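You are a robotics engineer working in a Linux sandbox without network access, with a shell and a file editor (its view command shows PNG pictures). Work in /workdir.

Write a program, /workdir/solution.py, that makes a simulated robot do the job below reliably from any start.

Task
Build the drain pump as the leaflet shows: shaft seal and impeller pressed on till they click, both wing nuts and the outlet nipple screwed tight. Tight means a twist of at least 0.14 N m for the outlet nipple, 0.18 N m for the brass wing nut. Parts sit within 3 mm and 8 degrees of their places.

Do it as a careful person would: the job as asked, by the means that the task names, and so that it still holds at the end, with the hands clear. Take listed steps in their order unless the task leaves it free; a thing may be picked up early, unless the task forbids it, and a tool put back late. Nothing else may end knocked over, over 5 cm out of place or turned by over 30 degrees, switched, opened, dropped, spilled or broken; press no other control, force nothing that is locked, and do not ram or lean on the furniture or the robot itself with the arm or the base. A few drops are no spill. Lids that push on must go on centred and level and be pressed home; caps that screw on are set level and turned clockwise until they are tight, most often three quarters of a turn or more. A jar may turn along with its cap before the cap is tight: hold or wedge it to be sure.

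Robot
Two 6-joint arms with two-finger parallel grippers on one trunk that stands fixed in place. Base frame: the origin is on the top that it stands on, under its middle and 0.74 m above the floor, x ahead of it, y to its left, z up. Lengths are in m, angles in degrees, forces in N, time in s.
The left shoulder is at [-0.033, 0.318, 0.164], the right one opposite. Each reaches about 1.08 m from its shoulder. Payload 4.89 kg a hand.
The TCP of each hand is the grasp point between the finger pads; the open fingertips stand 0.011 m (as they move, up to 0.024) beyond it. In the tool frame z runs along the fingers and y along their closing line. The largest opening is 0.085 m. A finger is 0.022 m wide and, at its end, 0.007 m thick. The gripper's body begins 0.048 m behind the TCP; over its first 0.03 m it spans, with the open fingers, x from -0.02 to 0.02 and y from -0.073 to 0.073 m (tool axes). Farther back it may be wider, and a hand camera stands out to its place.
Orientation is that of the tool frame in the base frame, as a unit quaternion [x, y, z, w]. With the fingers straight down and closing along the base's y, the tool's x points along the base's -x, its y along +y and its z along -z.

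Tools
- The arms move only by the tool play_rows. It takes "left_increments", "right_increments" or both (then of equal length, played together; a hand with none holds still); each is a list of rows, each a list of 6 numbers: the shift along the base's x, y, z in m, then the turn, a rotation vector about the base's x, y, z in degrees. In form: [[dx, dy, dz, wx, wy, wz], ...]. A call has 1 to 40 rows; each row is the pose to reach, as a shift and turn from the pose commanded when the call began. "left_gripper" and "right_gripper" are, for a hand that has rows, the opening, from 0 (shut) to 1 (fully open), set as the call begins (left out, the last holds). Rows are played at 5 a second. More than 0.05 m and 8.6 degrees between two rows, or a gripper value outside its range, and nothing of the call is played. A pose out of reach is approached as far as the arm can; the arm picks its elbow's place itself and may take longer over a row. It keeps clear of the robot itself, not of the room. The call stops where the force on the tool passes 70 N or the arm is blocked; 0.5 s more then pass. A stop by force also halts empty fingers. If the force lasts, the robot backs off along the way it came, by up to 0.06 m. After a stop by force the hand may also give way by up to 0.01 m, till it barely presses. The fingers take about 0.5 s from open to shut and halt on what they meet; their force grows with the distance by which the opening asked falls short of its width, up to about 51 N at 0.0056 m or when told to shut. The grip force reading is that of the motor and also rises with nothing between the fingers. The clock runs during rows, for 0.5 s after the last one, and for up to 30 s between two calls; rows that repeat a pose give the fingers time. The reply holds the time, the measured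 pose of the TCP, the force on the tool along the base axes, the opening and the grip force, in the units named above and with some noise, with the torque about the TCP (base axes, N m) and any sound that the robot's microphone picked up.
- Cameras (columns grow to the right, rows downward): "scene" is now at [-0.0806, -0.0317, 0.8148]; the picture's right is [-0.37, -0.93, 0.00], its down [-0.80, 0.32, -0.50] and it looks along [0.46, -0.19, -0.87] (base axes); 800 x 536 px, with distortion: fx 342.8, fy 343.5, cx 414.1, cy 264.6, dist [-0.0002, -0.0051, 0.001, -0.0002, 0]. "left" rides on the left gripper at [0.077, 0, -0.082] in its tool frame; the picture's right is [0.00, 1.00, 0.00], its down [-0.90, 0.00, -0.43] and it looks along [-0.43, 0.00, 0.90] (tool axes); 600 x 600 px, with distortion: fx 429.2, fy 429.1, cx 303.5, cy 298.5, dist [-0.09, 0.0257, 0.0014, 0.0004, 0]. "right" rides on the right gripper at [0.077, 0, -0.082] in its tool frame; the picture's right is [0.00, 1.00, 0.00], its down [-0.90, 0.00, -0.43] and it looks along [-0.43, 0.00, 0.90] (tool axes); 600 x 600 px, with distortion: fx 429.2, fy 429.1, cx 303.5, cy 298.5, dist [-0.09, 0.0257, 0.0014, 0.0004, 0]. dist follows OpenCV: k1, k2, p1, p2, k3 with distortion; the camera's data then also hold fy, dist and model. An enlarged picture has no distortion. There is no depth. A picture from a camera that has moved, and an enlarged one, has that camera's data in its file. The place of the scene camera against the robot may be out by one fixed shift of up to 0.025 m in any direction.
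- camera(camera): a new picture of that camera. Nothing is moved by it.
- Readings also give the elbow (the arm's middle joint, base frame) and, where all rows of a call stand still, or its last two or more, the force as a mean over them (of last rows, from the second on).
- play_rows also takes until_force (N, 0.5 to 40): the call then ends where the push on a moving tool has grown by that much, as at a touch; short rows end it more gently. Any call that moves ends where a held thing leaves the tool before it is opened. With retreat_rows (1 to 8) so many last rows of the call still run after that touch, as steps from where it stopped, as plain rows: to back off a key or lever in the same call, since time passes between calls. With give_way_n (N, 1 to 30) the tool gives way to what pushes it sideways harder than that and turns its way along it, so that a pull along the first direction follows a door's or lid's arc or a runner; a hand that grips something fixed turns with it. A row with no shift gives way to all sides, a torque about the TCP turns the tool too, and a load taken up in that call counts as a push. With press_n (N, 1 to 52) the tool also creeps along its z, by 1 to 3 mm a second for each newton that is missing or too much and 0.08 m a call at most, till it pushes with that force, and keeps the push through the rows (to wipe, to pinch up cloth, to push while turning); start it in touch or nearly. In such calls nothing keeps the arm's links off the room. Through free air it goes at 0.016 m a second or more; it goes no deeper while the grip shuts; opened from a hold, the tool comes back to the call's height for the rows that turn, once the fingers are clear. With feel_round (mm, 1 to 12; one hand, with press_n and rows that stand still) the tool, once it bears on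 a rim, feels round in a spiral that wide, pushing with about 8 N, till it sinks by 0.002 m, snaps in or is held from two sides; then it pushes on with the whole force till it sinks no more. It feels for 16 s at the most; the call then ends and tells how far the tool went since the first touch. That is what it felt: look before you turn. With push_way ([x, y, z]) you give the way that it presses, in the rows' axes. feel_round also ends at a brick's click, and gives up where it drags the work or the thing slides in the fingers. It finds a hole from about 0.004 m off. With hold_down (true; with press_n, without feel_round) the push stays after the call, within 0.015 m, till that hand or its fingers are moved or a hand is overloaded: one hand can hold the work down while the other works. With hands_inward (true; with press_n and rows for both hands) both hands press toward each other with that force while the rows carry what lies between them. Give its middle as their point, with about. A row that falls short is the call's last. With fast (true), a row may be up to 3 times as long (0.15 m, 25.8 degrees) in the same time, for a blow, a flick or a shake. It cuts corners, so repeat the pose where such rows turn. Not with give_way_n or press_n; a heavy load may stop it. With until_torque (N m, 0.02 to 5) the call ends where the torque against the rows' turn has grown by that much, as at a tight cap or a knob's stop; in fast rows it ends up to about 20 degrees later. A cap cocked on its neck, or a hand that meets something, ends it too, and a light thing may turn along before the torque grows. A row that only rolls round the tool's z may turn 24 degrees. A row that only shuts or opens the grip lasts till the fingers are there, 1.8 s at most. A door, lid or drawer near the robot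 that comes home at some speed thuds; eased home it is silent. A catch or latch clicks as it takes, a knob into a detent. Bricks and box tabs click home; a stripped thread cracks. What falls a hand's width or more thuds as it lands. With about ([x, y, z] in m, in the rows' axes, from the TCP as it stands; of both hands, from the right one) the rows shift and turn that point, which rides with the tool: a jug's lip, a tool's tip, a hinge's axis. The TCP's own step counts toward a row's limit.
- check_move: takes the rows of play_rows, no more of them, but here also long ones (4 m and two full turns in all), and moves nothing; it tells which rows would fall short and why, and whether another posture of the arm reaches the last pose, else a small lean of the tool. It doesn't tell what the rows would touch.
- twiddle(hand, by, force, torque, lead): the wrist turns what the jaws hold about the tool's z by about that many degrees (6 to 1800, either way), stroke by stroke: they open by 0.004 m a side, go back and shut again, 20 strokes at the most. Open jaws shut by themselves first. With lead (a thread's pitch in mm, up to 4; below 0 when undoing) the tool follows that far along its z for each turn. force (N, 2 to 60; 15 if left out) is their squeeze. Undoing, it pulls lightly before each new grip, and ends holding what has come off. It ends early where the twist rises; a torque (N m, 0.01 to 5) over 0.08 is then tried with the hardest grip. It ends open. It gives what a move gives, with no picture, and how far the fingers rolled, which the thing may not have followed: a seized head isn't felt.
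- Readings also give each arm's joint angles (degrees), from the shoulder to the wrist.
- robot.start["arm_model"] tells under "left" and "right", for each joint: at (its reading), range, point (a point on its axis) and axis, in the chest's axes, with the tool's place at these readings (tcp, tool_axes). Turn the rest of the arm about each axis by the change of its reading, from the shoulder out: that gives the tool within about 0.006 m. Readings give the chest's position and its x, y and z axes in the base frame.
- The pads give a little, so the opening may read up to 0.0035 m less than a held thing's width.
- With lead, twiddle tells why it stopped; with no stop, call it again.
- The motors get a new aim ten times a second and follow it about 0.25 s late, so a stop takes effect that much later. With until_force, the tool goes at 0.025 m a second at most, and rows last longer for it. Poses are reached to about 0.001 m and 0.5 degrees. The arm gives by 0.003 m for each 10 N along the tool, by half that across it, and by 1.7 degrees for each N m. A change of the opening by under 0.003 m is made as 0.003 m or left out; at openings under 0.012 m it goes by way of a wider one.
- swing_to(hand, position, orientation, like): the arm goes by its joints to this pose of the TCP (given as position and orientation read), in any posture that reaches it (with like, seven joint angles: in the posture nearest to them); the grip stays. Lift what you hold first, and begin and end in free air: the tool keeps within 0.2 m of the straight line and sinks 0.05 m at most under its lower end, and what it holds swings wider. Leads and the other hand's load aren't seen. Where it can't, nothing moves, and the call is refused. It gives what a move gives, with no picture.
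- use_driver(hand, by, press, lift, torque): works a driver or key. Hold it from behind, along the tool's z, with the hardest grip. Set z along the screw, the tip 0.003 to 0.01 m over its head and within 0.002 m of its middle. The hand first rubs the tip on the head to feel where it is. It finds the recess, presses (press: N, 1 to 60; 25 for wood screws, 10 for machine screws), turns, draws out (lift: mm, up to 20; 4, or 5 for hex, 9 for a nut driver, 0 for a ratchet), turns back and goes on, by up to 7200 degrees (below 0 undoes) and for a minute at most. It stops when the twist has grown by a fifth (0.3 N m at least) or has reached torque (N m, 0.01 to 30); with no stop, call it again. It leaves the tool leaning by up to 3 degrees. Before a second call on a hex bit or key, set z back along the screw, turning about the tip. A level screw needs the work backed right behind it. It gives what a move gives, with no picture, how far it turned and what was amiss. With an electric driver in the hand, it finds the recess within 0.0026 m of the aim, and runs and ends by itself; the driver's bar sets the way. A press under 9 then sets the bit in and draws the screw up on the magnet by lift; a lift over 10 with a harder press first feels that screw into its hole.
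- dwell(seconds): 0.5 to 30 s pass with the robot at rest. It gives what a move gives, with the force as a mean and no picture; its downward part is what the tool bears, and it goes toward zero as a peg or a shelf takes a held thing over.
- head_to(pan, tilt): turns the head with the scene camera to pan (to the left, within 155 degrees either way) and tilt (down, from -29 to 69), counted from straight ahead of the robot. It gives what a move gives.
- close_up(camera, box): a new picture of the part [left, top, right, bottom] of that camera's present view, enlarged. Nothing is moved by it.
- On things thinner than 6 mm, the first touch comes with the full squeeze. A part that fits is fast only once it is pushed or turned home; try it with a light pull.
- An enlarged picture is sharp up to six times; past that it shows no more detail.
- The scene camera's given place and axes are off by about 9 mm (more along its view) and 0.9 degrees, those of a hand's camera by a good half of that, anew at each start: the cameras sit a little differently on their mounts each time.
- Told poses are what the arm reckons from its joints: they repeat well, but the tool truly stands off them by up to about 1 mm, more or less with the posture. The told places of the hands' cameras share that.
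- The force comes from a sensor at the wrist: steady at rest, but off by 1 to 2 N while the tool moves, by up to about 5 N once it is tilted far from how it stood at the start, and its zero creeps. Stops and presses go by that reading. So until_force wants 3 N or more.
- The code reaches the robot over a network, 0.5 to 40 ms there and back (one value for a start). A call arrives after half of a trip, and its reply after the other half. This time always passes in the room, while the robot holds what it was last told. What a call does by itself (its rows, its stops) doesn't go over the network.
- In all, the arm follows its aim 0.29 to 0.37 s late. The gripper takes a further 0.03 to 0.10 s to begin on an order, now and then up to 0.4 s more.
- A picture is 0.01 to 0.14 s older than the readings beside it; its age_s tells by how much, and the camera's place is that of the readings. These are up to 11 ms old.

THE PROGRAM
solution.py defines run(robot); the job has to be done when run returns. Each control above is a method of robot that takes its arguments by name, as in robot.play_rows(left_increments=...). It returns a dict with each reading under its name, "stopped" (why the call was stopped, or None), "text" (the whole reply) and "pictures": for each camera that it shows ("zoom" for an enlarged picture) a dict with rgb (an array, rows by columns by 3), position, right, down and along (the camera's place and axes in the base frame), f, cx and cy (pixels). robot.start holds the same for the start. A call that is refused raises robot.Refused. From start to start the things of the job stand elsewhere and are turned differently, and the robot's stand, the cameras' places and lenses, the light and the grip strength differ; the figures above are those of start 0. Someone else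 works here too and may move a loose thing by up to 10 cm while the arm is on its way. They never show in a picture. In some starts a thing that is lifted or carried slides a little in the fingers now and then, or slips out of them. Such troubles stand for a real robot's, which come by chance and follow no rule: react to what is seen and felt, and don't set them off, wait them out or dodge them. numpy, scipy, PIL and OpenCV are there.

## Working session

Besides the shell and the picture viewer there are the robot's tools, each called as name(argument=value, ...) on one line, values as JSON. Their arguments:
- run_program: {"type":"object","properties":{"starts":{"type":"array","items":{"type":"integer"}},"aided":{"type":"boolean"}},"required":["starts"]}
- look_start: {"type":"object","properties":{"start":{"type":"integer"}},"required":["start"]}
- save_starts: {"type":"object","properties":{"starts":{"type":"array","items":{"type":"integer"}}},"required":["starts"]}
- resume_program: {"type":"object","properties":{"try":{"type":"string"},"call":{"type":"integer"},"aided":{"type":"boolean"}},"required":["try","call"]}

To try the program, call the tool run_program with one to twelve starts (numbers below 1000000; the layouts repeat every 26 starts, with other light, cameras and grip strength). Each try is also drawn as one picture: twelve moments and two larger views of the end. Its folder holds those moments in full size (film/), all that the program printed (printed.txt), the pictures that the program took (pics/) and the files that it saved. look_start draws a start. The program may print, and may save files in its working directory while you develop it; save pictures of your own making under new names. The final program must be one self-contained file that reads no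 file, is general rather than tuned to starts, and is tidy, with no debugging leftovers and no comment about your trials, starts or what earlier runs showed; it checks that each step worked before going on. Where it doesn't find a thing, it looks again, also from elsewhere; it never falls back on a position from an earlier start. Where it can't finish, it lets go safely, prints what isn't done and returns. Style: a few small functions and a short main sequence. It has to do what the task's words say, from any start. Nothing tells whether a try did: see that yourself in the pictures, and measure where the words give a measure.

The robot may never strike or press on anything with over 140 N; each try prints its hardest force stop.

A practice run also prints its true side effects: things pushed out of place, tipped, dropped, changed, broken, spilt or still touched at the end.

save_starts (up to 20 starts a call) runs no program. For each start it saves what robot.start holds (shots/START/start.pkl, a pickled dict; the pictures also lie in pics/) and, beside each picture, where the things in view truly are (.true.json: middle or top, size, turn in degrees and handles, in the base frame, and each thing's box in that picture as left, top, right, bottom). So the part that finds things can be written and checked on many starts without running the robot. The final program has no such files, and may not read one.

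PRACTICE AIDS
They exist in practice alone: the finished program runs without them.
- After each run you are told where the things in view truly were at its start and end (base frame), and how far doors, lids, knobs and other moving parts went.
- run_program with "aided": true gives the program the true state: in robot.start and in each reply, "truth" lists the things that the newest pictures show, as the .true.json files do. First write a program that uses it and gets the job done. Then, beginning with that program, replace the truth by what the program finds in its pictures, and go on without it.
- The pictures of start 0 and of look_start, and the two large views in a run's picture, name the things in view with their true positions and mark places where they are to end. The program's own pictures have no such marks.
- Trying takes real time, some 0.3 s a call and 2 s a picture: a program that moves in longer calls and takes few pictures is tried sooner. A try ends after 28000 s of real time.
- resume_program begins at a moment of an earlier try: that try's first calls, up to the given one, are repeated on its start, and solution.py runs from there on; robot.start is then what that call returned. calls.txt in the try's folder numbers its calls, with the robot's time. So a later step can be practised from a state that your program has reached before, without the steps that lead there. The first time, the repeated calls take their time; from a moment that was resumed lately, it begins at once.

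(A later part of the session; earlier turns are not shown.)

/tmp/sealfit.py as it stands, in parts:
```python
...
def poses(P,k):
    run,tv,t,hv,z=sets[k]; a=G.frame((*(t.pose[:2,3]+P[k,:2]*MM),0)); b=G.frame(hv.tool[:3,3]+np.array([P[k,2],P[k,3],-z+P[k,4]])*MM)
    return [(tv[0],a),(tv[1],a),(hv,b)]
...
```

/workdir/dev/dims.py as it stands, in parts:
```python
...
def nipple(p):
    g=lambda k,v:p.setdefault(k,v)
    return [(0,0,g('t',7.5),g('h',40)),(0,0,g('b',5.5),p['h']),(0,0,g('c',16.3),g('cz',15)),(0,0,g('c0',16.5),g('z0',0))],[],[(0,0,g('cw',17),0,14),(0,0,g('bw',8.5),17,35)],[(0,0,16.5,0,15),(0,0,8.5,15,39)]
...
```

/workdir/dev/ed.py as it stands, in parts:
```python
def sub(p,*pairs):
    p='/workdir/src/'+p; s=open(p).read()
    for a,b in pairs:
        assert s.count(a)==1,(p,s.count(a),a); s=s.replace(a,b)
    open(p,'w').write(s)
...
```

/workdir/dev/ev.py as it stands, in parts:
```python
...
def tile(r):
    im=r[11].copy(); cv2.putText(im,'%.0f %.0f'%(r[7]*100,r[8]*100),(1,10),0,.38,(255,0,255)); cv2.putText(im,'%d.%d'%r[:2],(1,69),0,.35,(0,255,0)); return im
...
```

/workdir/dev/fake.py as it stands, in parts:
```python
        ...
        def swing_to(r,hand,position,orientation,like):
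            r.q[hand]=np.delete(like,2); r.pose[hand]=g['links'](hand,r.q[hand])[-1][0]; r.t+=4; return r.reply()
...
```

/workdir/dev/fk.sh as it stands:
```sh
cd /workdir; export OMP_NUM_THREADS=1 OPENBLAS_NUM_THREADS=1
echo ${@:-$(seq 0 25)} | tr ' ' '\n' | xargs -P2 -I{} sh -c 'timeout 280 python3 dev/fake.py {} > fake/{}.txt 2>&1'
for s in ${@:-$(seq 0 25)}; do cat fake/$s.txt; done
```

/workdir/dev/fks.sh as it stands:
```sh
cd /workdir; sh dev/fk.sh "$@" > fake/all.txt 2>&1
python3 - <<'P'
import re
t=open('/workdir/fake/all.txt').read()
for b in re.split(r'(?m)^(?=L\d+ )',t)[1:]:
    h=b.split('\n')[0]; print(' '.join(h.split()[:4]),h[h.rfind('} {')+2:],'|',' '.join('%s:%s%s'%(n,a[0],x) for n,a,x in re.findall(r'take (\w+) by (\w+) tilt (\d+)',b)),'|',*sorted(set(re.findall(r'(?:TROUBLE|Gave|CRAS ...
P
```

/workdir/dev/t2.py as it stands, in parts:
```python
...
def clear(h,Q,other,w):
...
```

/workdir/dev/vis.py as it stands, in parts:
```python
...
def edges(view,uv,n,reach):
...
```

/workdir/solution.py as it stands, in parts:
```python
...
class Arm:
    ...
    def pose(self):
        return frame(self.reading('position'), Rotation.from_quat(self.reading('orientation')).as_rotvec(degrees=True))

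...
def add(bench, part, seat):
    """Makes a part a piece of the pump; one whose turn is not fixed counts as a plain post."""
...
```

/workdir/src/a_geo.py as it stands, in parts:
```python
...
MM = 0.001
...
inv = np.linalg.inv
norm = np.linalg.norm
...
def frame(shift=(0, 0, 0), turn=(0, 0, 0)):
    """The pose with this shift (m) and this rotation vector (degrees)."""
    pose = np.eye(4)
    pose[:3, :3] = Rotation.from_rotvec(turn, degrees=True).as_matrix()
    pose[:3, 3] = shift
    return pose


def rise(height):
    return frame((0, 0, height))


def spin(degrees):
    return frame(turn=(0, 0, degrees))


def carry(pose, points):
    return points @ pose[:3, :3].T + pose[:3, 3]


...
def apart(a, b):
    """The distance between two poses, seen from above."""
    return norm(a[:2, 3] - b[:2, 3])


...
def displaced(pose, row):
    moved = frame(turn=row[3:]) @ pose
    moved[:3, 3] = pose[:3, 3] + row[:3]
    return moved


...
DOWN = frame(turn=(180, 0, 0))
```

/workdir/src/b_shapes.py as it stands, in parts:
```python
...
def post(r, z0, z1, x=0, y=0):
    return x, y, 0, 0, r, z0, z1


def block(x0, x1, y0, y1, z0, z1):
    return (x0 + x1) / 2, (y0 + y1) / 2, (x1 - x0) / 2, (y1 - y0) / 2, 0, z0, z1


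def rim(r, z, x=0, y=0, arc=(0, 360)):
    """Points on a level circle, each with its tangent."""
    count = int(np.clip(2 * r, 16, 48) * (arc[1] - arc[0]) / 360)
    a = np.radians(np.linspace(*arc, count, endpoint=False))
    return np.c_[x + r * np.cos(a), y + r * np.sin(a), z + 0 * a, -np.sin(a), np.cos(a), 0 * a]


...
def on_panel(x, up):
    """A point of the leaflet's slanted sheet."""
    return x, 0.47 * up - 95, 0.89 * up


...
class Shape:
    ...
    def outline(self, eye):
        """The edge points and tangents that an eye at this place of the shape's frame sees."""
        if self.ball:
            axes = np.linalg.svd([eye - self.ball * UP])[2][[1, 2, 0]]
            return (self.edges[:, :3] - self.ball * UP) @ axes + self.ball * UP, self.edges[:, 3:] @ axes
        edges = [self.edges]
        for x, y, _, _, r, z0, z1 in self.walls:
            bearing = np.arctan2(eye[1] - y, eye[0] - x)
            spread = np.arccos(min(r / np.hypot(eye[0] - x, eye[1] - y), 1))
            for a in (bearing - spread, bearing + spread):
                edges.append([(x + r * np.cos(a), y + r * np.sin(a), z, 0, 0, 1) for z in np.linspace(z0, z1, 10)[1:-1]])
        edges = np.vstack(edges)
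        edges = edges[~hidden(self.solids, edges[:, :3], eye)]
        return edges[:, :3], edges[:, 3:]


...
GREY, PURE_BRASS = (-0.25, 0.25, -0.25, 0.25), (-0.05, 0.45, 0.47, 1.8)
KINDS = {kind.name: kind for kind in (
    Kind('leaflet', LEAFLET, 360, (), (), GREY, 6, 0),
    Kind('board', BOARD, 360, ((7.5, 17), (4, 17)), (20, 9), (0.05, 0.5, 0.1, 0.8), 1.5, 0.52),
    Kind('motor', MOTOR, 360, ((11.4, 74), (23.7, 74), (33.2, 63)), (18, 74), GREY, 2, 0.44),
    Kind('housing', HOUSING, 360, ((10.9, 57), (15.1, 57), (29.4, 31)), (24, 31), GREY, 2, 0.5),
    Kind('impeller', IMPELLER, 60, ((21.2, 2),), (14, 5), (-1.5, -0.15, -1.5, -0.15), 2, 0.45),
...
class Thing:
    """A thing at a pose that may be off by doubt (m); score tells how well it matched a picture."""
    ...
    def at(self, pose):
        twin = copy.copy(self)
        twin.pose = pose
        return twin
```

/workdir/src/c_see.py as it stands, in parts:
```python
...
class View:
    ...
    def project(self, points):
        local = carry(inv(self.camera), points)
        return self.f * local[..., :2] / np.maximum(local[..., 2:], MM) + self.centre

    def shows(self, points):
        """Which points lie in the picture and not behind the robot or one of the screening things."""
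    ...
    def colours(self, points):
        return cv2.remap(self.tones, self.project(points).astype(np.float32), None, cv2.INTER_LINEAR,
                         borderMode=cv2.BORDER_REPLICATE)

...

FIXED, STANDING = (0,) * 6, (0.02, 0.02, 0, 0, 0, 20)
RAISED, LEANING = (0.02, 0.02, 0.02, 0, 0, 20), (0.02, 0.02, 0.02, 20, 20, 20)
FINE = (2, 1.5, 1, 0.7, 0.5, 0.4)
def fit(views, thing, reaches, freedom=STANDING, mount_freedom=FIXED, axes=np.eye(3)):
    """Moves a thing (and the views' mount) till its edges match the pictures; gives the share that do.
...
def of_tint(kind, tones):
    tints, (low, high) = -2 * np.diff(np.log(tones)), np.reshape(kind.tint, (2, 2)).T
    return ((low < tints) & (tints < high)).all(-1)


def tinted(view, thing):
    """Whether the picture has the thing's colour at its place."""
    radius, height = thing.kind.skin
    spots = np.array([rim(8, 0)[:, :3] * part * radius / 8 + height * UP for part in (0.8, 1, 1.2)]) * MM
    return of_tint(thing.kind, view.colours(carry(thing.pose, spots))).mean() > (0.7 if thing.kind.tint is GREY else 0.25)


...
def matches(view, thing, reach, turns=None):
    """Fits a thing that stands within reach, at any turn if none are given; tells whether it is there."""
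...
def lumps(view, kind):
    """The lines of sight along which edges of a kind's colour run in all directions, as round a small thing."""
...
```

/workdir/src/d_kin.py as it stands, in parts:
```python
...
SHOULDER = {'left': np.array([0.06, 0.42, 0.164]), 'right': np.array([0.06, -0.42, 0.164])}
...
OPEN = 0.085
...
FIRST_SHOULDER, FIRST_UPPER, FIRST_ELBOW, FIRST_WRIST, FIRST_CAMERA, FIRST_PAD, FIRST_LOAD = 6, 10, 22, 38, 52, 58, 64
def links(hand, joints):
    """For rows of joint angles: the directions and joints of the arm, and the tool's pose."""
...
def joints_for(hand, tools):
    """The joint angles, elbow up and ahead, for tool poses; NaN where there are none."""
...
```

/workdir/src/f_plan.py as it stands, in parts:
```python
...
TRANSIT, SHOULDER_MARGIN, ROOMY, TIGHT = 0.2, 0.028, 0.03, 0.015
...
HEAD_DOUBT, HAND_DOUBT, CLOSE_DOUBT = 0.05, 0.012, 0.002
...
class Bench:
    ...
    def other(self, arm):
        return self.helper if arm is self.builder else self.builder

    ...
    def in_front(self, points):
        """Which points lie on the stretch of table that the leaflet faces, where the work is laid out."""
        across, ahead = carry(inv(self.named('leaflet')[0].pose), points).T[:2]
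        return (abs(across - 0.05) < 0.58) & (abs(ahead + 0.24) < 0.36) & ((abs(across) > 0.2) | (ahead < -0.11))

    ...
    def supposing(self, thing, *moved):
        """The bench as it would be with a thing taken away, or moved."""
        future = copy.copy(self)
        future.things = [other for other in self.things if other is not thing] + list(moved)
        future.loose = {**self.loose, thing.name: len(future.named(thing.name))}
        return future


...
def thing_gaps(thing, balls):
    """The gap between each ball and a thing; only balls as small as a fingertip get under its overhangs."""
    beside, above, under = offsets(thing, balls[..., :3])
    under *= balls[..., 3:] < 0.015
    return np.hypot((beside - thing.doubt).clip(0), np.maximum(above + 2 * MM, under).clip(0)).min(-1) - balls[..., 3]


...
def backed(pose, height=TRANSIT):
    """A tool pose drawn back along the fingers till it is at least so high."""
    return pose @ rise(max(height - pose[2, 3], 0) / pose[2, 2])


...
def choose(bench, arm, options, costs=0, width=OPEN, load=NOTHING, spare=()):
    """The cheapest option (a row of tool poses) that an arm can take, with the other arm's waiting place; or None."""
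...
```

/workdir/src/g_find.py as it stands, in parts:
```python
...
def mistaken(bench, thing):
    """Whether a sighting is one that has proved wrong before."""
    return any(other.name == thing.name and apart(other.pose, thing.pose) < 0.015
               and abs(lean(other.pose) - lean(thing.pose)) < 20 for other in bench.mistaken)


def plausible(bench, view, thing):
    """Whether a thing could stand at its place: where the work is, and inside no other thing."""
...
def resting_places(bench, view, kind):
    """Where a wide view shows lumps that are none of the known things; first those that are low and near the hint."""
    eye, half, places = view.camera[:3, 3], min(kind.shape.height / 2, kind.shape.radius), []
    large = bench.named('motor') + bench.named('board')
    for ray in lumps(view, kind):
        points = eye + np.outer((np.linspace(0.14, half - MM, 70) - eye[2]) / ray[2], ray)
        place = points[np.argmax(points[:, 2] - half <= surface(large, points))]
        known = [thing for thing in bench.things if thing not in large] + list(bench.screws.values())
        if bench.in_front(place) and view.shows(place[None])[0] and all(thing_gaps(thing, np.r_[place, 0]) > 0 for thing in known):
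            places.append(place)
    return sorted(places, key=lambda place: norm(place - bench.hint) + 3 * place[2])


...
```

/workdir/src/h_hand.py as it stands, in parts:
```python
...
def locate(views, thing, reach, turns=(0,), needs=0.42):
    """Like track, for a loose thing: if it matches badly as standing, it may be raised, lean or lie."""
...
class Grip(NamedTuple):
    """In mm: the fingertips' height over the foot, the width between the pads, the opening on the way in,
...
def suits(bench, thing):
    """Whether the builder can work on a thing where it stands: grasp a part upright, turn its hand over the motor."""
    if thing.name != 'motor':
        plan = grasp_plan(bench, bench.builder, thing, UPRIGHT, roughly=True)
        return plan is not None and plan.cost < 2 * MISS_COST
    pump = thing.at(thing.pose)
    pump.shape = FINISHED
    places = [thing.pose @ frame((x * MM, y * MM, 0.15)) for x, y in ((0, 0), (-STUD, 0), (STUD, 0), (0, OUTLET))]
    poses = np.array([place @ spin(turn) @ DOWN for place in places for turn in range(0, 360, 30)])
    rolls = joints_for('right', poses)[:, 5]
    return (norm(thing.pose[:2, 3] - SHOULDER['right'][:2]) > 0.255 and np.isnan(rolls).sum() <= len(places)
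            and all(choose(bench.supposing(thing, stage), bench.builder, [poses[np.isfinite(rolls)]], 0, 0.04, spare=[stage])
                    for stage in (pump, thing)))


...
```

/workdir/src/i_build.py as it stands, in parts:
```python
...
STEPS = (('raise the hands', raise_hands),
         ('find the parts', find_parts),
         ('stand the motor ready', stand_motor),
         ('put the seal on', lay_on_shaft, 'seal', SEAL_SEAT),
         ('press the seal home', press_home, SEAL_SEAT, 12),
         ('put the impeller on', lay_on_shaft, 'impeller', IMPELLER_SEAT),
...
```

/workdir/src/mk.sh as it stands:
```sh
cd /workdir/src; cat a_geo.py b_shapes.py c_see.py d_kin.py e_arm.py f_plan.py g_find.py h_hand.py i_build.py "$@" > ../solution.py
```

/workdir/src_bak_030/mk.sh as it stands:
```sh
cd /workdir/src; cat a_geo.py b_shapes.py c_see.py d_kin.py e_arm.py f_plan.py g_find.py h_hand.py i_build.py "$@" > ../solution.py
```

resume_program(try="050_start75", call=548)

```text
start 75: the program ran to its end; ended at 998 s after 64 calls; force stops 0; side effects: none; picture: runs/054_start75/film.png
truly, at the start (base frame, m): drain pump motor middle [0.354, -0.29, 0.056], turned 106.0 degrees; sealing ring middle [0.171, -0.136, 0.022], turned -35.0 degrees; pump housing middle [0.452, -0.499, 0.029], turned -48.0 degrees; check ball middle [0.235, -0.133, 0.017], turned 40.0 degrees; shaft seal middle [0.268, -0.37, 0.006], turned -142.0 degrees; impeller middle [0.188, -0.333, 0.007], turned 39.0 degrees; brass wing nut middle [0.525, -0.704, 0.009], turned 150.0 degrees; brass wing nut middle [0.597, -0.641, 0.009], turned 30.0 degrees; outlet nipple middle [0.452, -0.644, 0.02], turned -49.0 degrees; leaflet middle [0.503, -0.102, 0.133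], turned -42.0 degrees
truly, at the end (base frame, m): drain pump motor middle [0.353, -0.292, 0.056], turned 106.0 degrees; sealing ring middle [0.353, -0.293, 0.068], turned 18.0 degrees; pump housing middle [0.373, -0.287, 0.1], turned 106.0 degrees; check ball middle [0.407, -0.276, 0.103], turned 14.0 degrees; impeller middle [0.353, -0.292, 0.091], turned 176.0 degrees; brass wing nut middle [0.338, -0.242, 0.112], turned 134.0 degrees; brass wing nut middle [0.368, -0.342, 0.112], turned -48.0 degrees; outlet nipple middle [0.452, -0.644, 0.02], turned -49.0 degrees; leaflet middle [0.505, -0.101, 0.133], turned -43.0 degrees; small parts board middle [0.195, -0.153, 0.01], turned -35.0 degrees; folded green shorts middle [-0.277, 0.287, 0.008], turned -46.0 degrees
END t=998 pics=24 cpu=28
```

```bash
cd /workdir && grep -v "lumps\|tumbled" runs/054_start75/log.txt | cut -c1-190 | head -40
```

```text
STEP 14 put the ball in call 548 t=0 cpu=1
   seen nipple (452.3 -643.7 0.0 | 0.0 lean 0.0) doubt 0.012 score 0.73
   seen motor (354.2 -292.8 0.0 | 106.1 lean 0.0) doubt 0.012 score 0.82
   seen board (229.2 -175.4 0.0 | -35.0 lean 0.0) doubt 0.012 score 0.89
   seen motor (352.7 -292.7 0.0 | 106.1 lean 0.0) doubt 0.012 score 0.79
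   seen ball (293.3 -49.3 0.0 | -0.0 lean 0.0) doubt 0.012 score 0.87
   track ball True (291.4 -50.6 0.0 | -0.0 lean 0.0) share 0.94 o001_ball
   track ball True (291.4 -50.5 0.0 | 1.1 lean 0.0) share 0.94 o002_ball
  r:reach_rou #571 t=953 (291.1 -50.2 27.9 | -134.1 lean 0.3) w=30.0 g=0 F=[ 0.7 -0.1  0.5] T=[-0.05  0.15  0.  ]  
  r:reach_rou #572 t=954 (291.3 -50.3 24.7 | -134.1 lean 0.3) w=30.0 g=0 F=[1.  0.  0.4] T=[-0.03  0.14  0.  ]  
  r:take    #574 t=957 (291.4 -50.4 49.9 | -134.1 lean 0.3) w=15.5 g=41 F=[ 1.2 -0.1 -0.2] T=[-0.01  0.19 -0.02]  
   holds ball True (291.2 -50.5 25.6 | 0.9 lean 0.0) share 0.85 o003_held hold (0.2 0.1 24.3 | -135.0 lean 0.3)
   holds ball True (229.8 -30.8 27.3 | -28.6 lean 0.0) share 1.00 o004_held hold (0.2 0.5 24.0 | -135.0 lean 0.2)
  r:set_down #579 t=961 (230.6 -30.0 35.7 | -164.6 lean 0.3) w=15.5 g=41 F=[0.5 0.3 0.7] T=[-0.08  0.08  0.  ]  
  r:lower   #580 t=963 (230.3 -30.2 24.8 | -164.6 lean 0.3) w=15.5 g=41 F=[1.2 0.1 0.9] T=[-0.01  0.13 -0.01] stopped in row 7 (right hand): the force on the tool changed by as much as was a
  r:release #582 t=967 (230.1 -30.3 74.7 | -164.6 lean 0.3) w=30.5 g=0 F=[ 0.8 -0.1  0. ] T=[-0.02  0.11 -0.03]  
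   track ball True (230.3 -30.0 0.0 | -29.6 lean 0.0) share 1.00 o005_ball
   track ball True (230.3 -30.0 0.0 | -29.0 lean 0.0) share 1.00 o006_ball
  r:reach_rou #588 t=972 (230.4 -29.6 28.6 | -133.8 lean 0.3) w=30.5 g=0 F=[0.5 0.1 0.6] T=[-0.04  0.07  0.  ]  
  r:reach_rou #589 t=973 (230.3 -29.7 25.5 | -133.8 lean 0.3) w=30.5 g=0 F=[ 0.8 -0.3  0.6] T=[0.02 0.13 0.01]  
  r:take    #591 t=976 (230.3 -30.1 49.8 | -133.8 lean 0.3) w=15.5 g=41 F=[ 0.6  0.  -0.1] T=[-0.04  0.1  -0.03]  
   holds ball True (229.9 -30.2 24.9 | -28.8 lean 0.0) share 0.91 o007_held hold (0.3 0.3 24.9 | -105.0 lean 0.3)
   holds ball True (407.4 -278.3 143.6 | -24.0 lean 0.0) share 0.91 o008_held hold (0.5 0.3 24.7 | -105.0 lean 0.1)
   track motor True (352.2 -292.6 0.0 | 106.1 lean 0.0) share 0.89 o009_pump
  r:line_up #598 t=984 (407.1 -276.4 146.2 | -129.1 lean 0.1) w=15.5 g=41 F=[ 0.8 -0.6  0.5] T=[0.05 0.12 0.  ]  
   holds ball True (406.6 -276.9 121.6 | -24.1 lean 0.0) share 0.83 o010_held hold (0.2 0.6 24.6 | -105.0 lean 0.1)
   track motor True (352.3 -292.8 0.0 | 106.6 lean 0.0) share 0.76 o011_pump
  r:line_up #602 t=986 (407.4 -276.3 140.0 | -128.3 lean 0.1) w=15.5 g=41 F=[ 1.1 -0.2  0.9] T=[-0.01  0.15  0.  ]  
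  r:lower   #603 t=987 (407.3 -276.4 138.4 | -128.3 lean 0.1) w=15.5 g=41 F=[ 0.9 -0.2  1.1] T=[-0.01  0.09  0.  ] stopped in row 3 (right hand): the force on the tool changed by as much as 
  r:release #605 t=990 (407.0 -276.1 188.0 | -128.3 lean 0.1) w=30.5 g=0 F=[ 0.8 -0.2 -0.1] T=[-0.01  0.12 -0.02]  
  r:free_hand #607 t=992 (407.1 -276.1 200.6 | -128.3 lean 0.1) w=30.5 g=0 F=[ 0.7  0.  -0.1] T=[-0.03  0.09 -0.03]  
  l:free_hand #608 t=993 (-232.6 268.3 419.9 | 51.2 lean 0.3) w=85.3 g=0 F=[ 0.6 -0.3  0.3] T=[0.05 0.08 0.  ]  
  r:free_hand #609 t=994 (407.2 -276.1 200.6 | -128.3 lean 0.1) w=30.5 g=0 F=[ 0.7  0.4 -0.3] T=[-0.08  0.09 -0.02]  
  l:free_hand #610 t=995 (-232.6 268.3 419.9 | 51.2 lean 0.3) w=85.3 g=0 F=[ 0.4 -0.4  0.5] T=[0.06 0.05 0.  ]  
  r:withdraw #611 t=997 (406.4 -276.4 300.1 | -128.3 lean 0.1) w=30.5 g=0 F=[ 0.5 -0.1  0.3] T=[-0.01  0.07 -0.02]  
  l:withdraw #612 t=998 (-232.6 268.3 419.9 | 51.2 lean 0.3) w=85.3 g=0 F=[ 0.7 -0.3  0.3] T=[0.05 0.1  0.  ]  
```

```bash
cd /workdir; sh dev/fks.sh
```

```text
L0 t=575 h=[0.03/0.11/0.19] cpu=15 {} | seal:r12 impeller:r35 | 
L1 t=562 h=[0.04/0.05/0.1] cpu=14 {} | impeller:r24 nipple:r12 | 
L2 t=686 h=[0.02/0.04/0.13] cpu=25 {} | seal:r24 impeller:r12 nut:r12 ball:r35 nipple:r35 | 
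L3 t=651 h=[0.04/0.14/0.22] cpu=33 {} | motor:r0 seal:r12 impeller:r12 | 
L4 t=676 h=[0.02/0.06/0.16] cpu=21 {} | impeller:r12 ring:r12 housing:r12 nut:r24 nipple:l12 | 
L5 t=634 h=[0.04/0.11/0.16] cpu=21 {} | motor:r0 seal:r12 impeller:r24 ring:r12 | 
L6 t=520 h=[0.03/0.09/0.15] cpu=12 {} | impeller:r12 | 
L7 t=504 h=[0.04/0.1/0.16] cpu=10 {} |  | 
L8 t=760 h=[0.07/0.14/0.18] cpu=29 {} | motor:l0 seal:r35 | 
L9 t=531 h=[0.03/0.08/0.15] cpu=12 {} | ball:r12 | 
L10 t=725 h=[0.03/0.07/0.16] cpu=21 {'right-arm': (0.017, "start_thread('nut',)", 395)} | ring:r24 housing:l12 nut:r35 nut:r35 ball:r12 nipple:r12 | 
L11 t=703 h=[0.03/0.05/0.13] cpu=20 {} | motor:l0 seal:r35 impeller:r12 ring:l0 nut:r35 ball:r35 | 
L12 t=598 h=[0.04/0.04/0.08] cpu=13 {} | motor:l0 ball:r24 | 
L13 t=639 h=[0.03/0.07/0.13] cpu=15 {} | nut:l0 ball:l0 nipple:r35 | 
L14 t=564 h=[0.03/0.04/0.1] cpu=12 {} | impeller:r12 ball:r24 | 
L15 t=637 h=[0.04/0.04/0.08] cpu=17 {} | seal:r35 impeller:l0 nut:r12 nipple:r24 | 
L16 t=615 h=[0.03/0.05/0.18] cpu=16 {} | seal:r12 impeller:l12 nut:r12 | 
L17 t=635 h=[0.04/0.16/0.29] cpu=20 {} | motor:l0 impeller:r24 | 
L18 t=610 h=[0.04/0.14/0.17] cpu=21 {} | motor:r12 impeller:r12 | 
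L19 t=673 h=[0.03/0.13/0.22] cpu=22 {} | motor:l0 impeller:r24 nut:r12 ball:r24 | 
L20 t=563 h=[0.03/0.06/0.18] cpu=14 {} | impeller:r12 nut:r24 | 
L21 t=659 h=[0.03/0.11/0.18] cpu=22 {} | motor:l0 seal:r12 impeller:r24 | 
L22 t=576 h=[0.04/0.08/0.17] cpu=12 {} | seal:r12 impeller:r24 | 
L23 t=565 h=[0.03/0.05/0.12] cpu=14 {} | seal:r12 impeller:r35 | 
L24 t=540 h=[0.03/0.05/0.11] cpu=12 {} | seal:r24 nut:r12 | 
L25 t=628 h=[0.04/0.09/0.17] cpu=18 {} | motor:l12 seal:r12 impeller:r35 ball:r12 | 
```

```bash
cd /workdir && sh src/mk.sh && cat src/a_geo.py && awk 'length>120{c++} length>125{d++} END{print c,d,NR}' solution.py && python3 -m pyflakes solution.py 2>&1 | head; python3 - <<'EOF'
import ast,re
s=open('/workdir/solution.py').read(); t=ast.parse(s)
names=set()
for n in ast.walk(t):
    if isinstance(n,(ast.FunctionDef,ast.ClassDef)): names.add(n.name)
for n in t.body:
    if isinstance(n,ast.Assign):
        for x in ast.walk(n.targets[0]):
            if isinstance(x,ast.Name): names.add(x.id)
    if isinstance(n,(ast.Import,ast.ImportFrom)):
        for a in n.names: names.add(a.asname or a.name)
print([n for n in names if len(re.findall(r'\b%s\b'%n,s))<2])
print(sorted([(n.end_lineno-n.lineno,n.name) for n in ast.walk(t) if isinstance(n,ast.FunctionDef)])[-8:], sum(isinstance(n,ast.FunctionDef) for n in ast.walk(t)))
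EOF
awk 'length>120{print FILENAME":"FNR": "$0}' src/[a-i]_*.py
```

```text
"""Builds the drain pump from its leaflet: seal, impeller, ring, housing, wing nuts, ball, nipple."""
import contextlib
import copy
import itertools
import re
from typing import NamedTuple

import cv2
import numpy as np
from scipy.linalg import block_diag
from scipy.ndimage import gaussian_filter1d
from scipy.optimize import least_squares
from scipy.sparse.csgraph import dijkstra
from scipy.spatial import ConvexHull
from scipy.spatial.distance import cdist
from scipy.spatial.transform import Rotation

MM = 0.001
UP = np.array([0.0, 0.0, 1.0])
inv = np.linalg.inv
norm = np.linalg.norm


class Trouble(Exception):
    """A step did not go as it should."""


# ---------------------------------------------------------------- poses (4 x 4 matrices)

def frame(shift=(0, 0, 0), turn=(0, 0, 0)):
    """The pose with this shift (m) and this rotation vector (degrees)."""
    pose = np.eye(4)
    pose[:3, :3] = Rotation.from_rotvec(turn, degrees=True).as_matrix()
    pose[:3, 3] = shift
    return pose


def rise(height):
    return frame((0, 0, height))


def spin(degrees):
    return frame(turn=(0, 0, degrees))


def carry(pose, points):
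    return points @ pose[:3, :3].T + pose[:3, 3]


def heading(pose):
    return np.degrees(np.arctan2(pose[1, 0], pose[0, 0]))


def lean(pose):
    return np.degrees(np.arccos(np.clip(pose[2, 2], -1, 1)))


def upright(pose):
    return frame(pose[:3, 3], (0, 0, heading(pose)))


def on_table(pose):
    return frame(pose[:3, 3] * (1, 1, 0), (0, 0, heading(pose)))


def apart(a, b):
    """The distance between two poses, seen from above."""
    return norm(a[:2, 3] - b[:2, 3])


def difference(start, goal):
    """The row (shift and rotation vector in base axes) that leads from one pose to others."""
    turn = Rotation.from_matrix(goal[..., :3, :3] @ start[:3, :3].T).as_rotvec(degrees=True)
    return np.concatenate([goal[..., :3, 3] - start[:3, 3], turn], -1)


def alike(pose, others, distance, degrees):
    step = difference(pose, others)
    return (norm(step[..., :3], axis=-1) < distance) & (norm(step[..., 3:], axis=-1) < degrees)


def displaced(pose, row):
    moved = frame(turn=row[3:]) @ pose
    moved[:3, 3] = pose[:3, 3] + row[:3]
    return moved


def dot(a, b):
    return (a * b).sum(-1)


DOWN = frame(turn=(180, 0, 0))

30 8 2052
python3.13: No module named pyflakes
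[]
[(19, 'lay_ring'), (19, 'slide'), (20, 'hover'), (21, 'fit'), (22, 'start_thread'), (23, 'route'), (23, 'take'), (27, 'choose')] 184
src/b_shapes.py:87:                 edges.append([(x + r * np.cos(a), y + r * np.sin(a), z, 0, 0, 1) for z in np.linspace(z0, z1, 10)[1:-1]])
src/b_shapes.py:137:               [block(-110, 30, -40, 40, 0, 9), post(7.5, 9, 17)] + [block(x, x + 6, -34, 34, 9, 19) for x in (-85, -61)])
src/b_shapes.py:142:     [], [block(-210, 210, on_panel(0, b + 33)[1] - 1, 47 if b else 97, 0.89 * b, 0.89 * (b + 33)) for b in range(0, 297, 33)])
src/c_see.py:193:     leaflet = Thing(KINDS['leaflet'], start @ spin(turns[turn]) @ frame(ground[:, 14:][tuple(place)]), score=scores.max())
src/c_see.py:194:     return leaflet if leaflet.score > 0.22 and fit([view], leaflet, (10, 8, 6, 4, 4), (0.02, 0.02, 0, 0, 0, 5)) > 0.3 else None
src/c_see.py:206:     return of_tint(thing.kind, view.colours(carry(thing.pose, spots))).mean() > (0.7 if thing.kind.tint is GREY else 0.25)
src/c_see.py:233:     things = itertools.islice((thing for thing in things if tinted(view, thing) and plausible(thing)), 2 + 2 * kind.count)
src/c_see.py:234:     return sorted((thing for thing in things if matches(view, thing, 2 * kind.grain * MM)), key=lambda thing: -thing.score)
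src/d_kin.py:72:     finger = ((0, 0.044 + 0.22 * width, -0.058, 0.018), (0, half + 0.014, -0.035, 0.018), (0, half + 0.004, tip - 0.024, 0.013),
src/f_plan.py:12:     """The two arms, the margin that they keep to the robot's own parts, and what is known of the things on the table."""
src/f_plan.py:87:     margins = np.select([index < FIRST_UPPER, index < FIRST_PAD, index < FIRST_LOAD], [SHOULDER_MARGIN, 0.005, MM], 0.005)
src/f_plan.py:129:     """Rows of joint angles from a start to a goal, at transit height or above (with a load, little above), all clear."""
src/f_plan.py:136:     sideways = joints_for(arm.hand, [frame(shift) @ tool for tool in links(arm.hand, np.linspace(start, goal, 5)[1:-1])[-1]
src/f_plan.py:265:             tight = np.interp(np.minimum(room, inner), (0, 0.015, 0.06), (1.2, 0.3, 0)) + 8 * np.maximum(0.15 - outer, 0)
src/f_plan.py:301:         arm.reply = arm.robot.swing_to(hand=arm.hand, position=pose[:3, 3].tolist(), like=np.insert(joints, 2, 0).tolist(),
src/g_find.py:85:         if bench.in_front(place) and view.shows(place[None])[0] and all(thing_gaps(thing, np.r_[place, 0]) > 0 for thing in known):
src/g_find.py:98:         if thing.score > 0.5 and tinted(view, thing) and locate([view], thing, 0.002) and not (screwed or mistaken(bench, thing)):
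src/g_find.py:122:     options = [frame(thing.middle) @ spin(yaw) @ DOWN @ frame(turn=(0, -tilt, 0)) @ aim for yaw in yaws for tilt in tilts]
src/g_find.py:124:     return yaws and choose(bench, arm, [[backed(pose), pose] for pose in options], np.tile(np.abs(tilts), len(yaws)) / 30,
src/g_find.py:154:         vague = sorted((t for t in bench.things if t.doubt > HAND_DOUBT), key=lambda t: t.name not in ('motor', 'leaflet'))
src/h_hand.py:6:     """A twin of a thing, fitted to the views within reach of its supposed place and scored by the share that matches."""
src/h_hand.py:73:         views[0].mount[:], thing.pose = x[:6] * (MM, MM, MM, 0.1, 0.1, 0.1), displaced(start, np.r_[x[6:8] * MM, 0, 0, 0, x[8]])
src/h_hand.py:74:         return np.r_[np.ravel([view.project(carry(thing.pose, points)) for view in views] - np.array(seen)) / 20, x[:6] / 6]
src/h_hand.py:114:         trial = thing.at(rise(-drop * MM) @ arm.pose @ pads @ frame(turn=(0, tilt, 0)) @ inv(pads) @ arm.hold @ spin(turn))
src/h_hand.py:115:         trial.score = fit(views, trial, (3,) * bool(trials) + FINE, (0.0015, 0.0007, 0.003, 2, 5, 4), axes=arm.pose[:3, :3])
src/h_hand.py:158:                 'nut': Grip(1.2, 31, 46, turns=(90, 270), along=13), 'nipple': Grip(9, 33.8, 48, turns=(90, 270), along=8)}
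src/h_hand.py:230:         if other.doubt > CLOSE_DOUBT and other.name not in ('leaflet', thing.name) and apart(other.pose, thing.pose) < 0.15:
src/h_hand.py:245:     """Draws the finger inside the ring off the rail that it lies on, and goes down as far as there is room; gives how far."""
src/h_hand.py:347:             and all(choose(bench.supposing(thing, stage), bench.builder, [poses[np.isfinite(rolls)]], 0, 0.04, spare=[stage])
src/i_build.py:32:         plan = choose(bench, arm, [[backed(pose), pose] for pose in poses], costs, width or arm.width, arm.load, [bench.pump])
```

```bash
cd /workdir && python3 - <<'EOF'
import sys; sys.path.insert(0,'dev')
from ed import *
sub('a_geo.py',('''"""Builds the drain pump from its leaflet: seal, impeller, ring, housing, wing nuts, ball, nipple."""''',
'''"""Builds the drain pump from its leaflet: seal, impeller, ring, housing, wing nuts, ball, nipple.

Things are found and measured by fitting their edges to the pictures. The right arm builds; what it cannot work on
where it stands is first moved, by either arm. Each step is checked by sight, sound or touch, and is tried again if it
fails. The steps are listed in STEPS, at the end.
"""'''))
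sub('b_shapes.py',("""            for a in (bearing - spread, bearing + spread):
                edges.append([(x + r * np.cos(a), y + r * np.sin(a), z, 0, 0, 1) for z in np.linspace(z0, z1, 10)[1:-1]])
""","""            edges += [(x + r * np.cos(a), y + r * np.sin(a), z, 0, 0, 1)
                      for a in (bearing - spread, bearing + spread) for z in np.linspace(z0, z1, 10)[1:-1]]
"""),
("""              [block(-110, 30, -40, 40, 0, 9), post(7.5, 9, 17)] + [block(x, x + 6, -34, 34, 9, 19) for x in (-85, -61)])""",
"""              [block(-110, 30, -40, 40, 0, 9), post(7.5, 9, 17)]
              + [block(x, x + 6, -34, 34, 9, 19) for x in (-85, -61)])"""),
("""    [], [block(-210, 210, on_panel(0, b + 33)[1] - 1, 47 if b else 97, 0.89 * b, 0.89 * (b + 33)) for b in range(0, 297, 33)])""",
"""    [], [block(-210, 210, on_panel(0, b + 33)[1] - 1, 47 if b else 97, 0.89 * b, 0.89 * (b + 33))
         for b in range(0, 297, 33)])"""))
sub('c_see.py',("""    leaflet = Thing(KINDS['leaflet'], start @ spin(turns[turn]) @ frame(ground[:, 14:][tuple(place)]), score=scores.max())
    return leaflet if leaflet.score > 0.22 and fit([view], leaflet, (10, 8, 6, 4, 4), (0.02, 0.02, 0, 0, 0, 5)) > 0.3 else None
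""","""    pose = start @ spin(turns[turn]) @ frame(ground[:, 14:][tuple(place)])
    leaflet = Thing(KINDS['leaflet'], pose, score=scores.max())
    found = leaflet.score > 0.22 and fit([view], leaflet, (10, 8, 6, 4, 4), (0.02, 0.02, 0, 0, 0, 5)) > 0.3
    return leaflet if found else None
"""),
("""    return of_tint(thing.kind, view.colours(carry(thing.pose, spots))).mean() > (0.7 if thing.kind.tint is GREY else 0.25)
""","""    share = of_tint(thing.kind, view.colours(carry(thing.pose, spots))).mean()
    return share > (0.7 if thing.kind.tint is GREY else 0.25)
"""),
("""    things = itertools.islice((thing for thing in things if tinted(view, thing) and plausible(thing)), 2 + 2 * kind.count)
    return sorted((thing for thing in things if matches(view, thing, 2 * kind.grain * MM)), key=lambda thing: -thing.score)
""","""    likely = (thing for thing in things if tinted(view, thing) and plausible(thing))
    things = itertools.islice(likely, 2 + 2 * kind.count)
    found = [thing for thing in things if matches(view, thing, 2 * kind.grain * MM)]
    return sorted(found, key=lambda thing: -thing.score)
"""))
sub('d_kin.py',("""    finger = ((0, 0.044 + 0.22 * width, -0.058, 0.018), (0, half + 0.014, -0.035, 0.018), (0, half + 0.004, tip - 0.024, 0.013),
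""","""    finger = ((0, 0.044 + 0.22 * width, -0.058, 0.018), (0, half + 0.014, -0.035, 0.018),
              (0, half + 0.004, tip - 0.024, 0.013),
"""))
sub('f_plan.py',('''"""The two arms, the margin that they keep to the robot's own parts, and what is known of the things on the table."""''',
'''"""The two arms, the margin that they keep to the robot's own parts, and what is known of the things."""'''),
("""    margins = np.select([index < FIRST_UPPER, index < FIRST_PAD, index < FIRST_LOAD], [SHOULDER_MARGIN, 0.005, MM], 0.005)
""","""    margins = np.select([index < FIRST_UPPER, index < FIRST_PAD, index < FIRST_LOAD],
                        [SHOULDER_MARGIN, 0.005, MM], 0.005)
"""),
('''"""Rows of joint angles from a start to a goal, at transit height or above (with a load, little above), all clear."""''',
'''"""Clear rows of joint angles from a start to a goal, at transit height or above (with a load, little above)."""'''),
("""    sideways = joints_for(arm.hand, [frame(shift) @ tool for tool in links(arm.hand, np.linspace(start, goal, 5)[1:-1])[-1]
                                     for shift in rim(4, 0)[::2, :3] * 0.015])
""","""    on_the_way = links(arm.hand, np.linspace(start, goal, 5)[1:-1])[-1]
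    sideways = joints_for(arm.hand, [frame(shift) @ tool for tool in on_the_way
                                     for shift in rim(4, 0)[::2, :3] * 0.015])
"""),
("""            tight = np.interp(np.minimum(room, inner), (0, 0.015, 0.06), (1.2, 0.3, 0)) + 8 * np.maximum(0.15 - outer, 0)
""","""            tight = (np.interp(np.minimum(room, inner), (0, 0.015, 0.06), (1.2, 0.3, 0))
                     + 8 * np.maximum(0.15 - outer, 0))
"""),
("""        arm.reply = arm.robot.swing_to(hand=arm.hand, position=pose[:3, 3].tolist(), like=np.insert(joints, 2, 0).tolist(),
                                       orientation=Rotation.from_matrix(pose[:3, :3]).as_quat().tolist())
""","""        arm.reply = arm.robot.swing_to(hand=arm.hand, position=pose[:3, 3].tolist(),
                                       orientation=Rotation.from_matrix(pose[:3, :3]).as_quat().tolist(),
                                       like=np.insert(joints, 2, 0).tolist())
"""))
sub('g_find.py',("""    for ray in lumps(view, kind):
""","""    known = [thing for thing in bench.things if thing not in large] + list(bench.screws.values())
    for ray in lumps(view, kind):
"""),
("""        known = [thing for thing in bench.things if thing not in large] + list(bench.screws.values())
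        if bench.in_front(place) and view.shows(place[None])[0] and all(thing_gaps(thing, np.r_[place, 0]) > 0 for thing in known):
""","""        vacant = all(thing_gaps(thing, np.r_[place, 0]) > 0 for thing in known)
        if vacant and bench.in_front(place) and view.shows(place[None])[0]:
"""),
("""        if thing.score > 0.5 and tinted(view, thing) and locate([view], thing, 0.002) and not (screwed or mistaken(bench, thing)):
""","""        found = thing.score > 0.5 and tinted(view, thing) and locate([view], thing, 0.002)
        if found and not screwed and not mistaken(bench, thing):
"""),
("""    options = [frame(thing.middle) @ spin(yaw) @ DOWN @ frame(turn=(0, -tilt, 0)) @ aim for yaw in yaws for tilt in tilts]
""","""    poses = [frame(thing.middle) @ spin(yaw) @ DOWN @ frame(turn=(0, -tilt, 0)) @ aim for yaw in yaws for tilt in tilts]
    options, costs = [[backed(pose), pose] for pose in poses], np.tile(np.abs(tilts), len(yaws)) / 30
"""),
("""    return yaws and choose(bench, arm, [[backed(pose), pose] for pose in options], np.tile(np.abs(tilts), len(yaws)) / 30,
                           arm.width if arm.held else OPEN, np.vstack([sight, arm.load]), [thing])
""","""    width = arm.width if arm.held else OPEN
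    return yaws and choose(bench, arm, options, costs, width, np.vstack([sight, arm.load]), [thing])
"""),
("""        vague = sorted((t for t in bench.things if t.doubt > HAND_DOUBT), key=lambda t: t.name not in ('motor', 'leaflet'))
""","""        vague = [thing for thing in bench.things if thing.doubt > HAND_DOUBT]
        vague.sort(key=lambda thing: thing.name not in ('motor', 'leaflet'))
"""))
sub('h_hand.py',('''"""A twin of a thing, fitted to the views within reach of its supposed place and scored by the share that matches."""''',
'''"""A twin of a thing, fitted to the views within reach of its supposed place; scored by the share that matches."""'''),
("""        views[0].mount[:], thing.pose = x[:6] * (MM, MM, MM, 0.1, 0.1, 0.1), displaced(start, np.r_[x[6:8] * MM, 0, 0, 0, x[8]])
        return np.r_[np.ravel([view.project(carry(thing.pose, points)) for view in views] - np.array(seen)) / 20, x[:6] / 6]
""","""        views[0].mount[:] = x[:6] * (MM, MM, MM, 0.1, 0.1, 0.1)
        thing.pose = displaced(start, np.r_[x[6:8] * MM, 0, 0, 0, x[8]])
        expected = np.array([view.project(carry(thing.pose, points)) for view in views])
        return np.r_[np.ravel(expected - seen) / 20, x[:6] / 6]
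"""),
("""        trial = thing.at(rise(-drop * MM) @ arm.pose @ pads @ frame(turn=(0, tilt, 0)) @ inv(pads) @ arm.hold @ spin(turn))
        trial.score = fit(views, trial, (3,) * bool(trials) + FINE, (0.0015, 0.0007, 0.003, 2, 5, 4), axes=arm.pose[:3, :3])
""","""        swung = pads @ frame(turn=(0, tilt, 0)) @ inv(pads) @ arm.hold @ spin(turn)
        trial = thing.at(rise(-drop * MM) @ arm.pose @ swung)
        trial.score = fit(views, trial, (3,) * bool(trials) + FINE, GRIPPED, axes=arm.pose[:3, :3])
"""),
("""                'nut': Grip(1.2, 31, 46, turns=(90, 270), along=13), 'nipple': Grip(9, 33.8, 48, turns=(90, 270), along=8)}""",
"""                'nut': Grip(1.2, 31, 46, turns=(90, 270), along=13),
                'nipple': Grip(9, 33.8, 48, turns=(90, 270), along=8)}"""),
("""        if other.doubt > CLOSE_DOUBT and other.name not in ('leaflet', thing.name) and apart(other.pose, thing.pose) < 0.15:
""","""        neighbour = other.name not in ('leaflet', thing.name) and apart(other.pose, thing.pose) < 0.15
        if neighbour and other.doubt > CLOSE_DOUBT:
"""),
('''"""Draws the finger inside the ring off the rail that it lies on, and goes down as far as there is room; gives how far."""''',
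'''"""Draws the finger inside the ring off the rail under it, and goes down while there is room; gives how far."""'''),
("""    return (norm(thing.pose[:2, 3] - SHOULDER['right'][:2]) > 0.255 and np.isnan(rolls).sum() <= len(places)
            and all(choose(bench.supposing(thing, stage), bench.builder, [poses[np.isfinite(rolls)]], 0, 0.04, spare=[stage])
""","""    reached = poses[np.isfinite(rolls)]
    return (norm(thing.pose[:2, 3] - SHOULDER['right'][:2]) > 0.255 and np.isnan(rolls).sum() <= len(places)
            and all(choose(bench.supposing(thing, stage), bench.builder, [reached], 0, 0.04, spare=[stage])
"""))
sub('c_see.py',("FIXED, STANDING = (0,) * 6, (0.02, 0.02, 0, 0, 0, 20)","FIXED, STANDING, GRIPPED = (0,) * 6, (0.02, 0.02, 0, 0, 0, 20), (0.0015, 0.0007, 0.003, 2, 5, 4)"))
sub('i_build.py',("""        plan = choose(bench, arm, [[backed(pose), pose] for pose in poses], costs, width or arm.width, arm.load, [bench.pump])
""","""        options = [[backed(pose), pose] for pose in poses]
        plan = choose(bench, arm, options, costs, width or arm.width, arm.load, [bench.pump])
"""))
EOF
sh src/mk.sh; awk 'length>120{print FILENAME":"FNR": "$0}' src/[a-i]_*.py; python3 -c "import solution"; sh dev/fks.sh 0 4 10 17; cat -s solution.py | diff - solution.py | grep -c '^>' ; python3 - <<'EOF'
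import re
s=open('/workdir/solution.py').read()
print([s[:m.start()].count('\n') for m in re.finditer(r'\n\n\n\n',s)], [s[:m.start()].count('\n') for m in re.finditer(r'[^\n]\n\n?# -----',s)], repr(s[-40:]))
EOF
```

```text
L0 t=575 h=[0.03/0.11/0.19] cpu=14 {} | seal:r12 impeller:r35 | 
L4 t=676 h=[0.02/0.06/0.16] cpu=21 {} | impeller:r12 ring:r12 housing:r12 nut:r24 nipple:l12 | 
L10 t=725 h=[0.03/0.07/0.16] cpu=22 {'right-arm': (0.017, "start_thread('nut',)", 395)} | ring:r24 housing:l12 nut:r35 nut:r35 ball:r12 nipple:r12 | 
L17 t=635 h=[0.04/0.16/0.29] cpu=21 {} | motor:l0 impeller:r24 | 
154
[] [96, 324, 582, 662, 764, 1070] " step in steps)}.')\n    withdraw(bench)\n"
```

```bash
cd /workdir && python3 - <<'EOF'
import glob
for k,f in enumerate(sorted(glob.glob('src/[a-i]_*.py'))):
    s=open(f).read().strip('\n')+'\n'
    open(f,'w').write(('\n\n' if k else '')+s)
EOF
sh src/mk.sh && python3 - <<'EOF'
import re
s=open('/workdir/solution.py').read()
print([s[:m.start()].count('\n') for m in re.finditer(r'\n\n\n\n',s)], [s[:m.start()].count('\n') for m in re.finditer(r'[^\n]\n\n?# -----',s)])
EOF
rm -rf src_bak_055; cp -r src src_bak_055; sh src/mk.sh x_dbg.py y.py; python3 -c "import solution"
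```

```text
[] []
```

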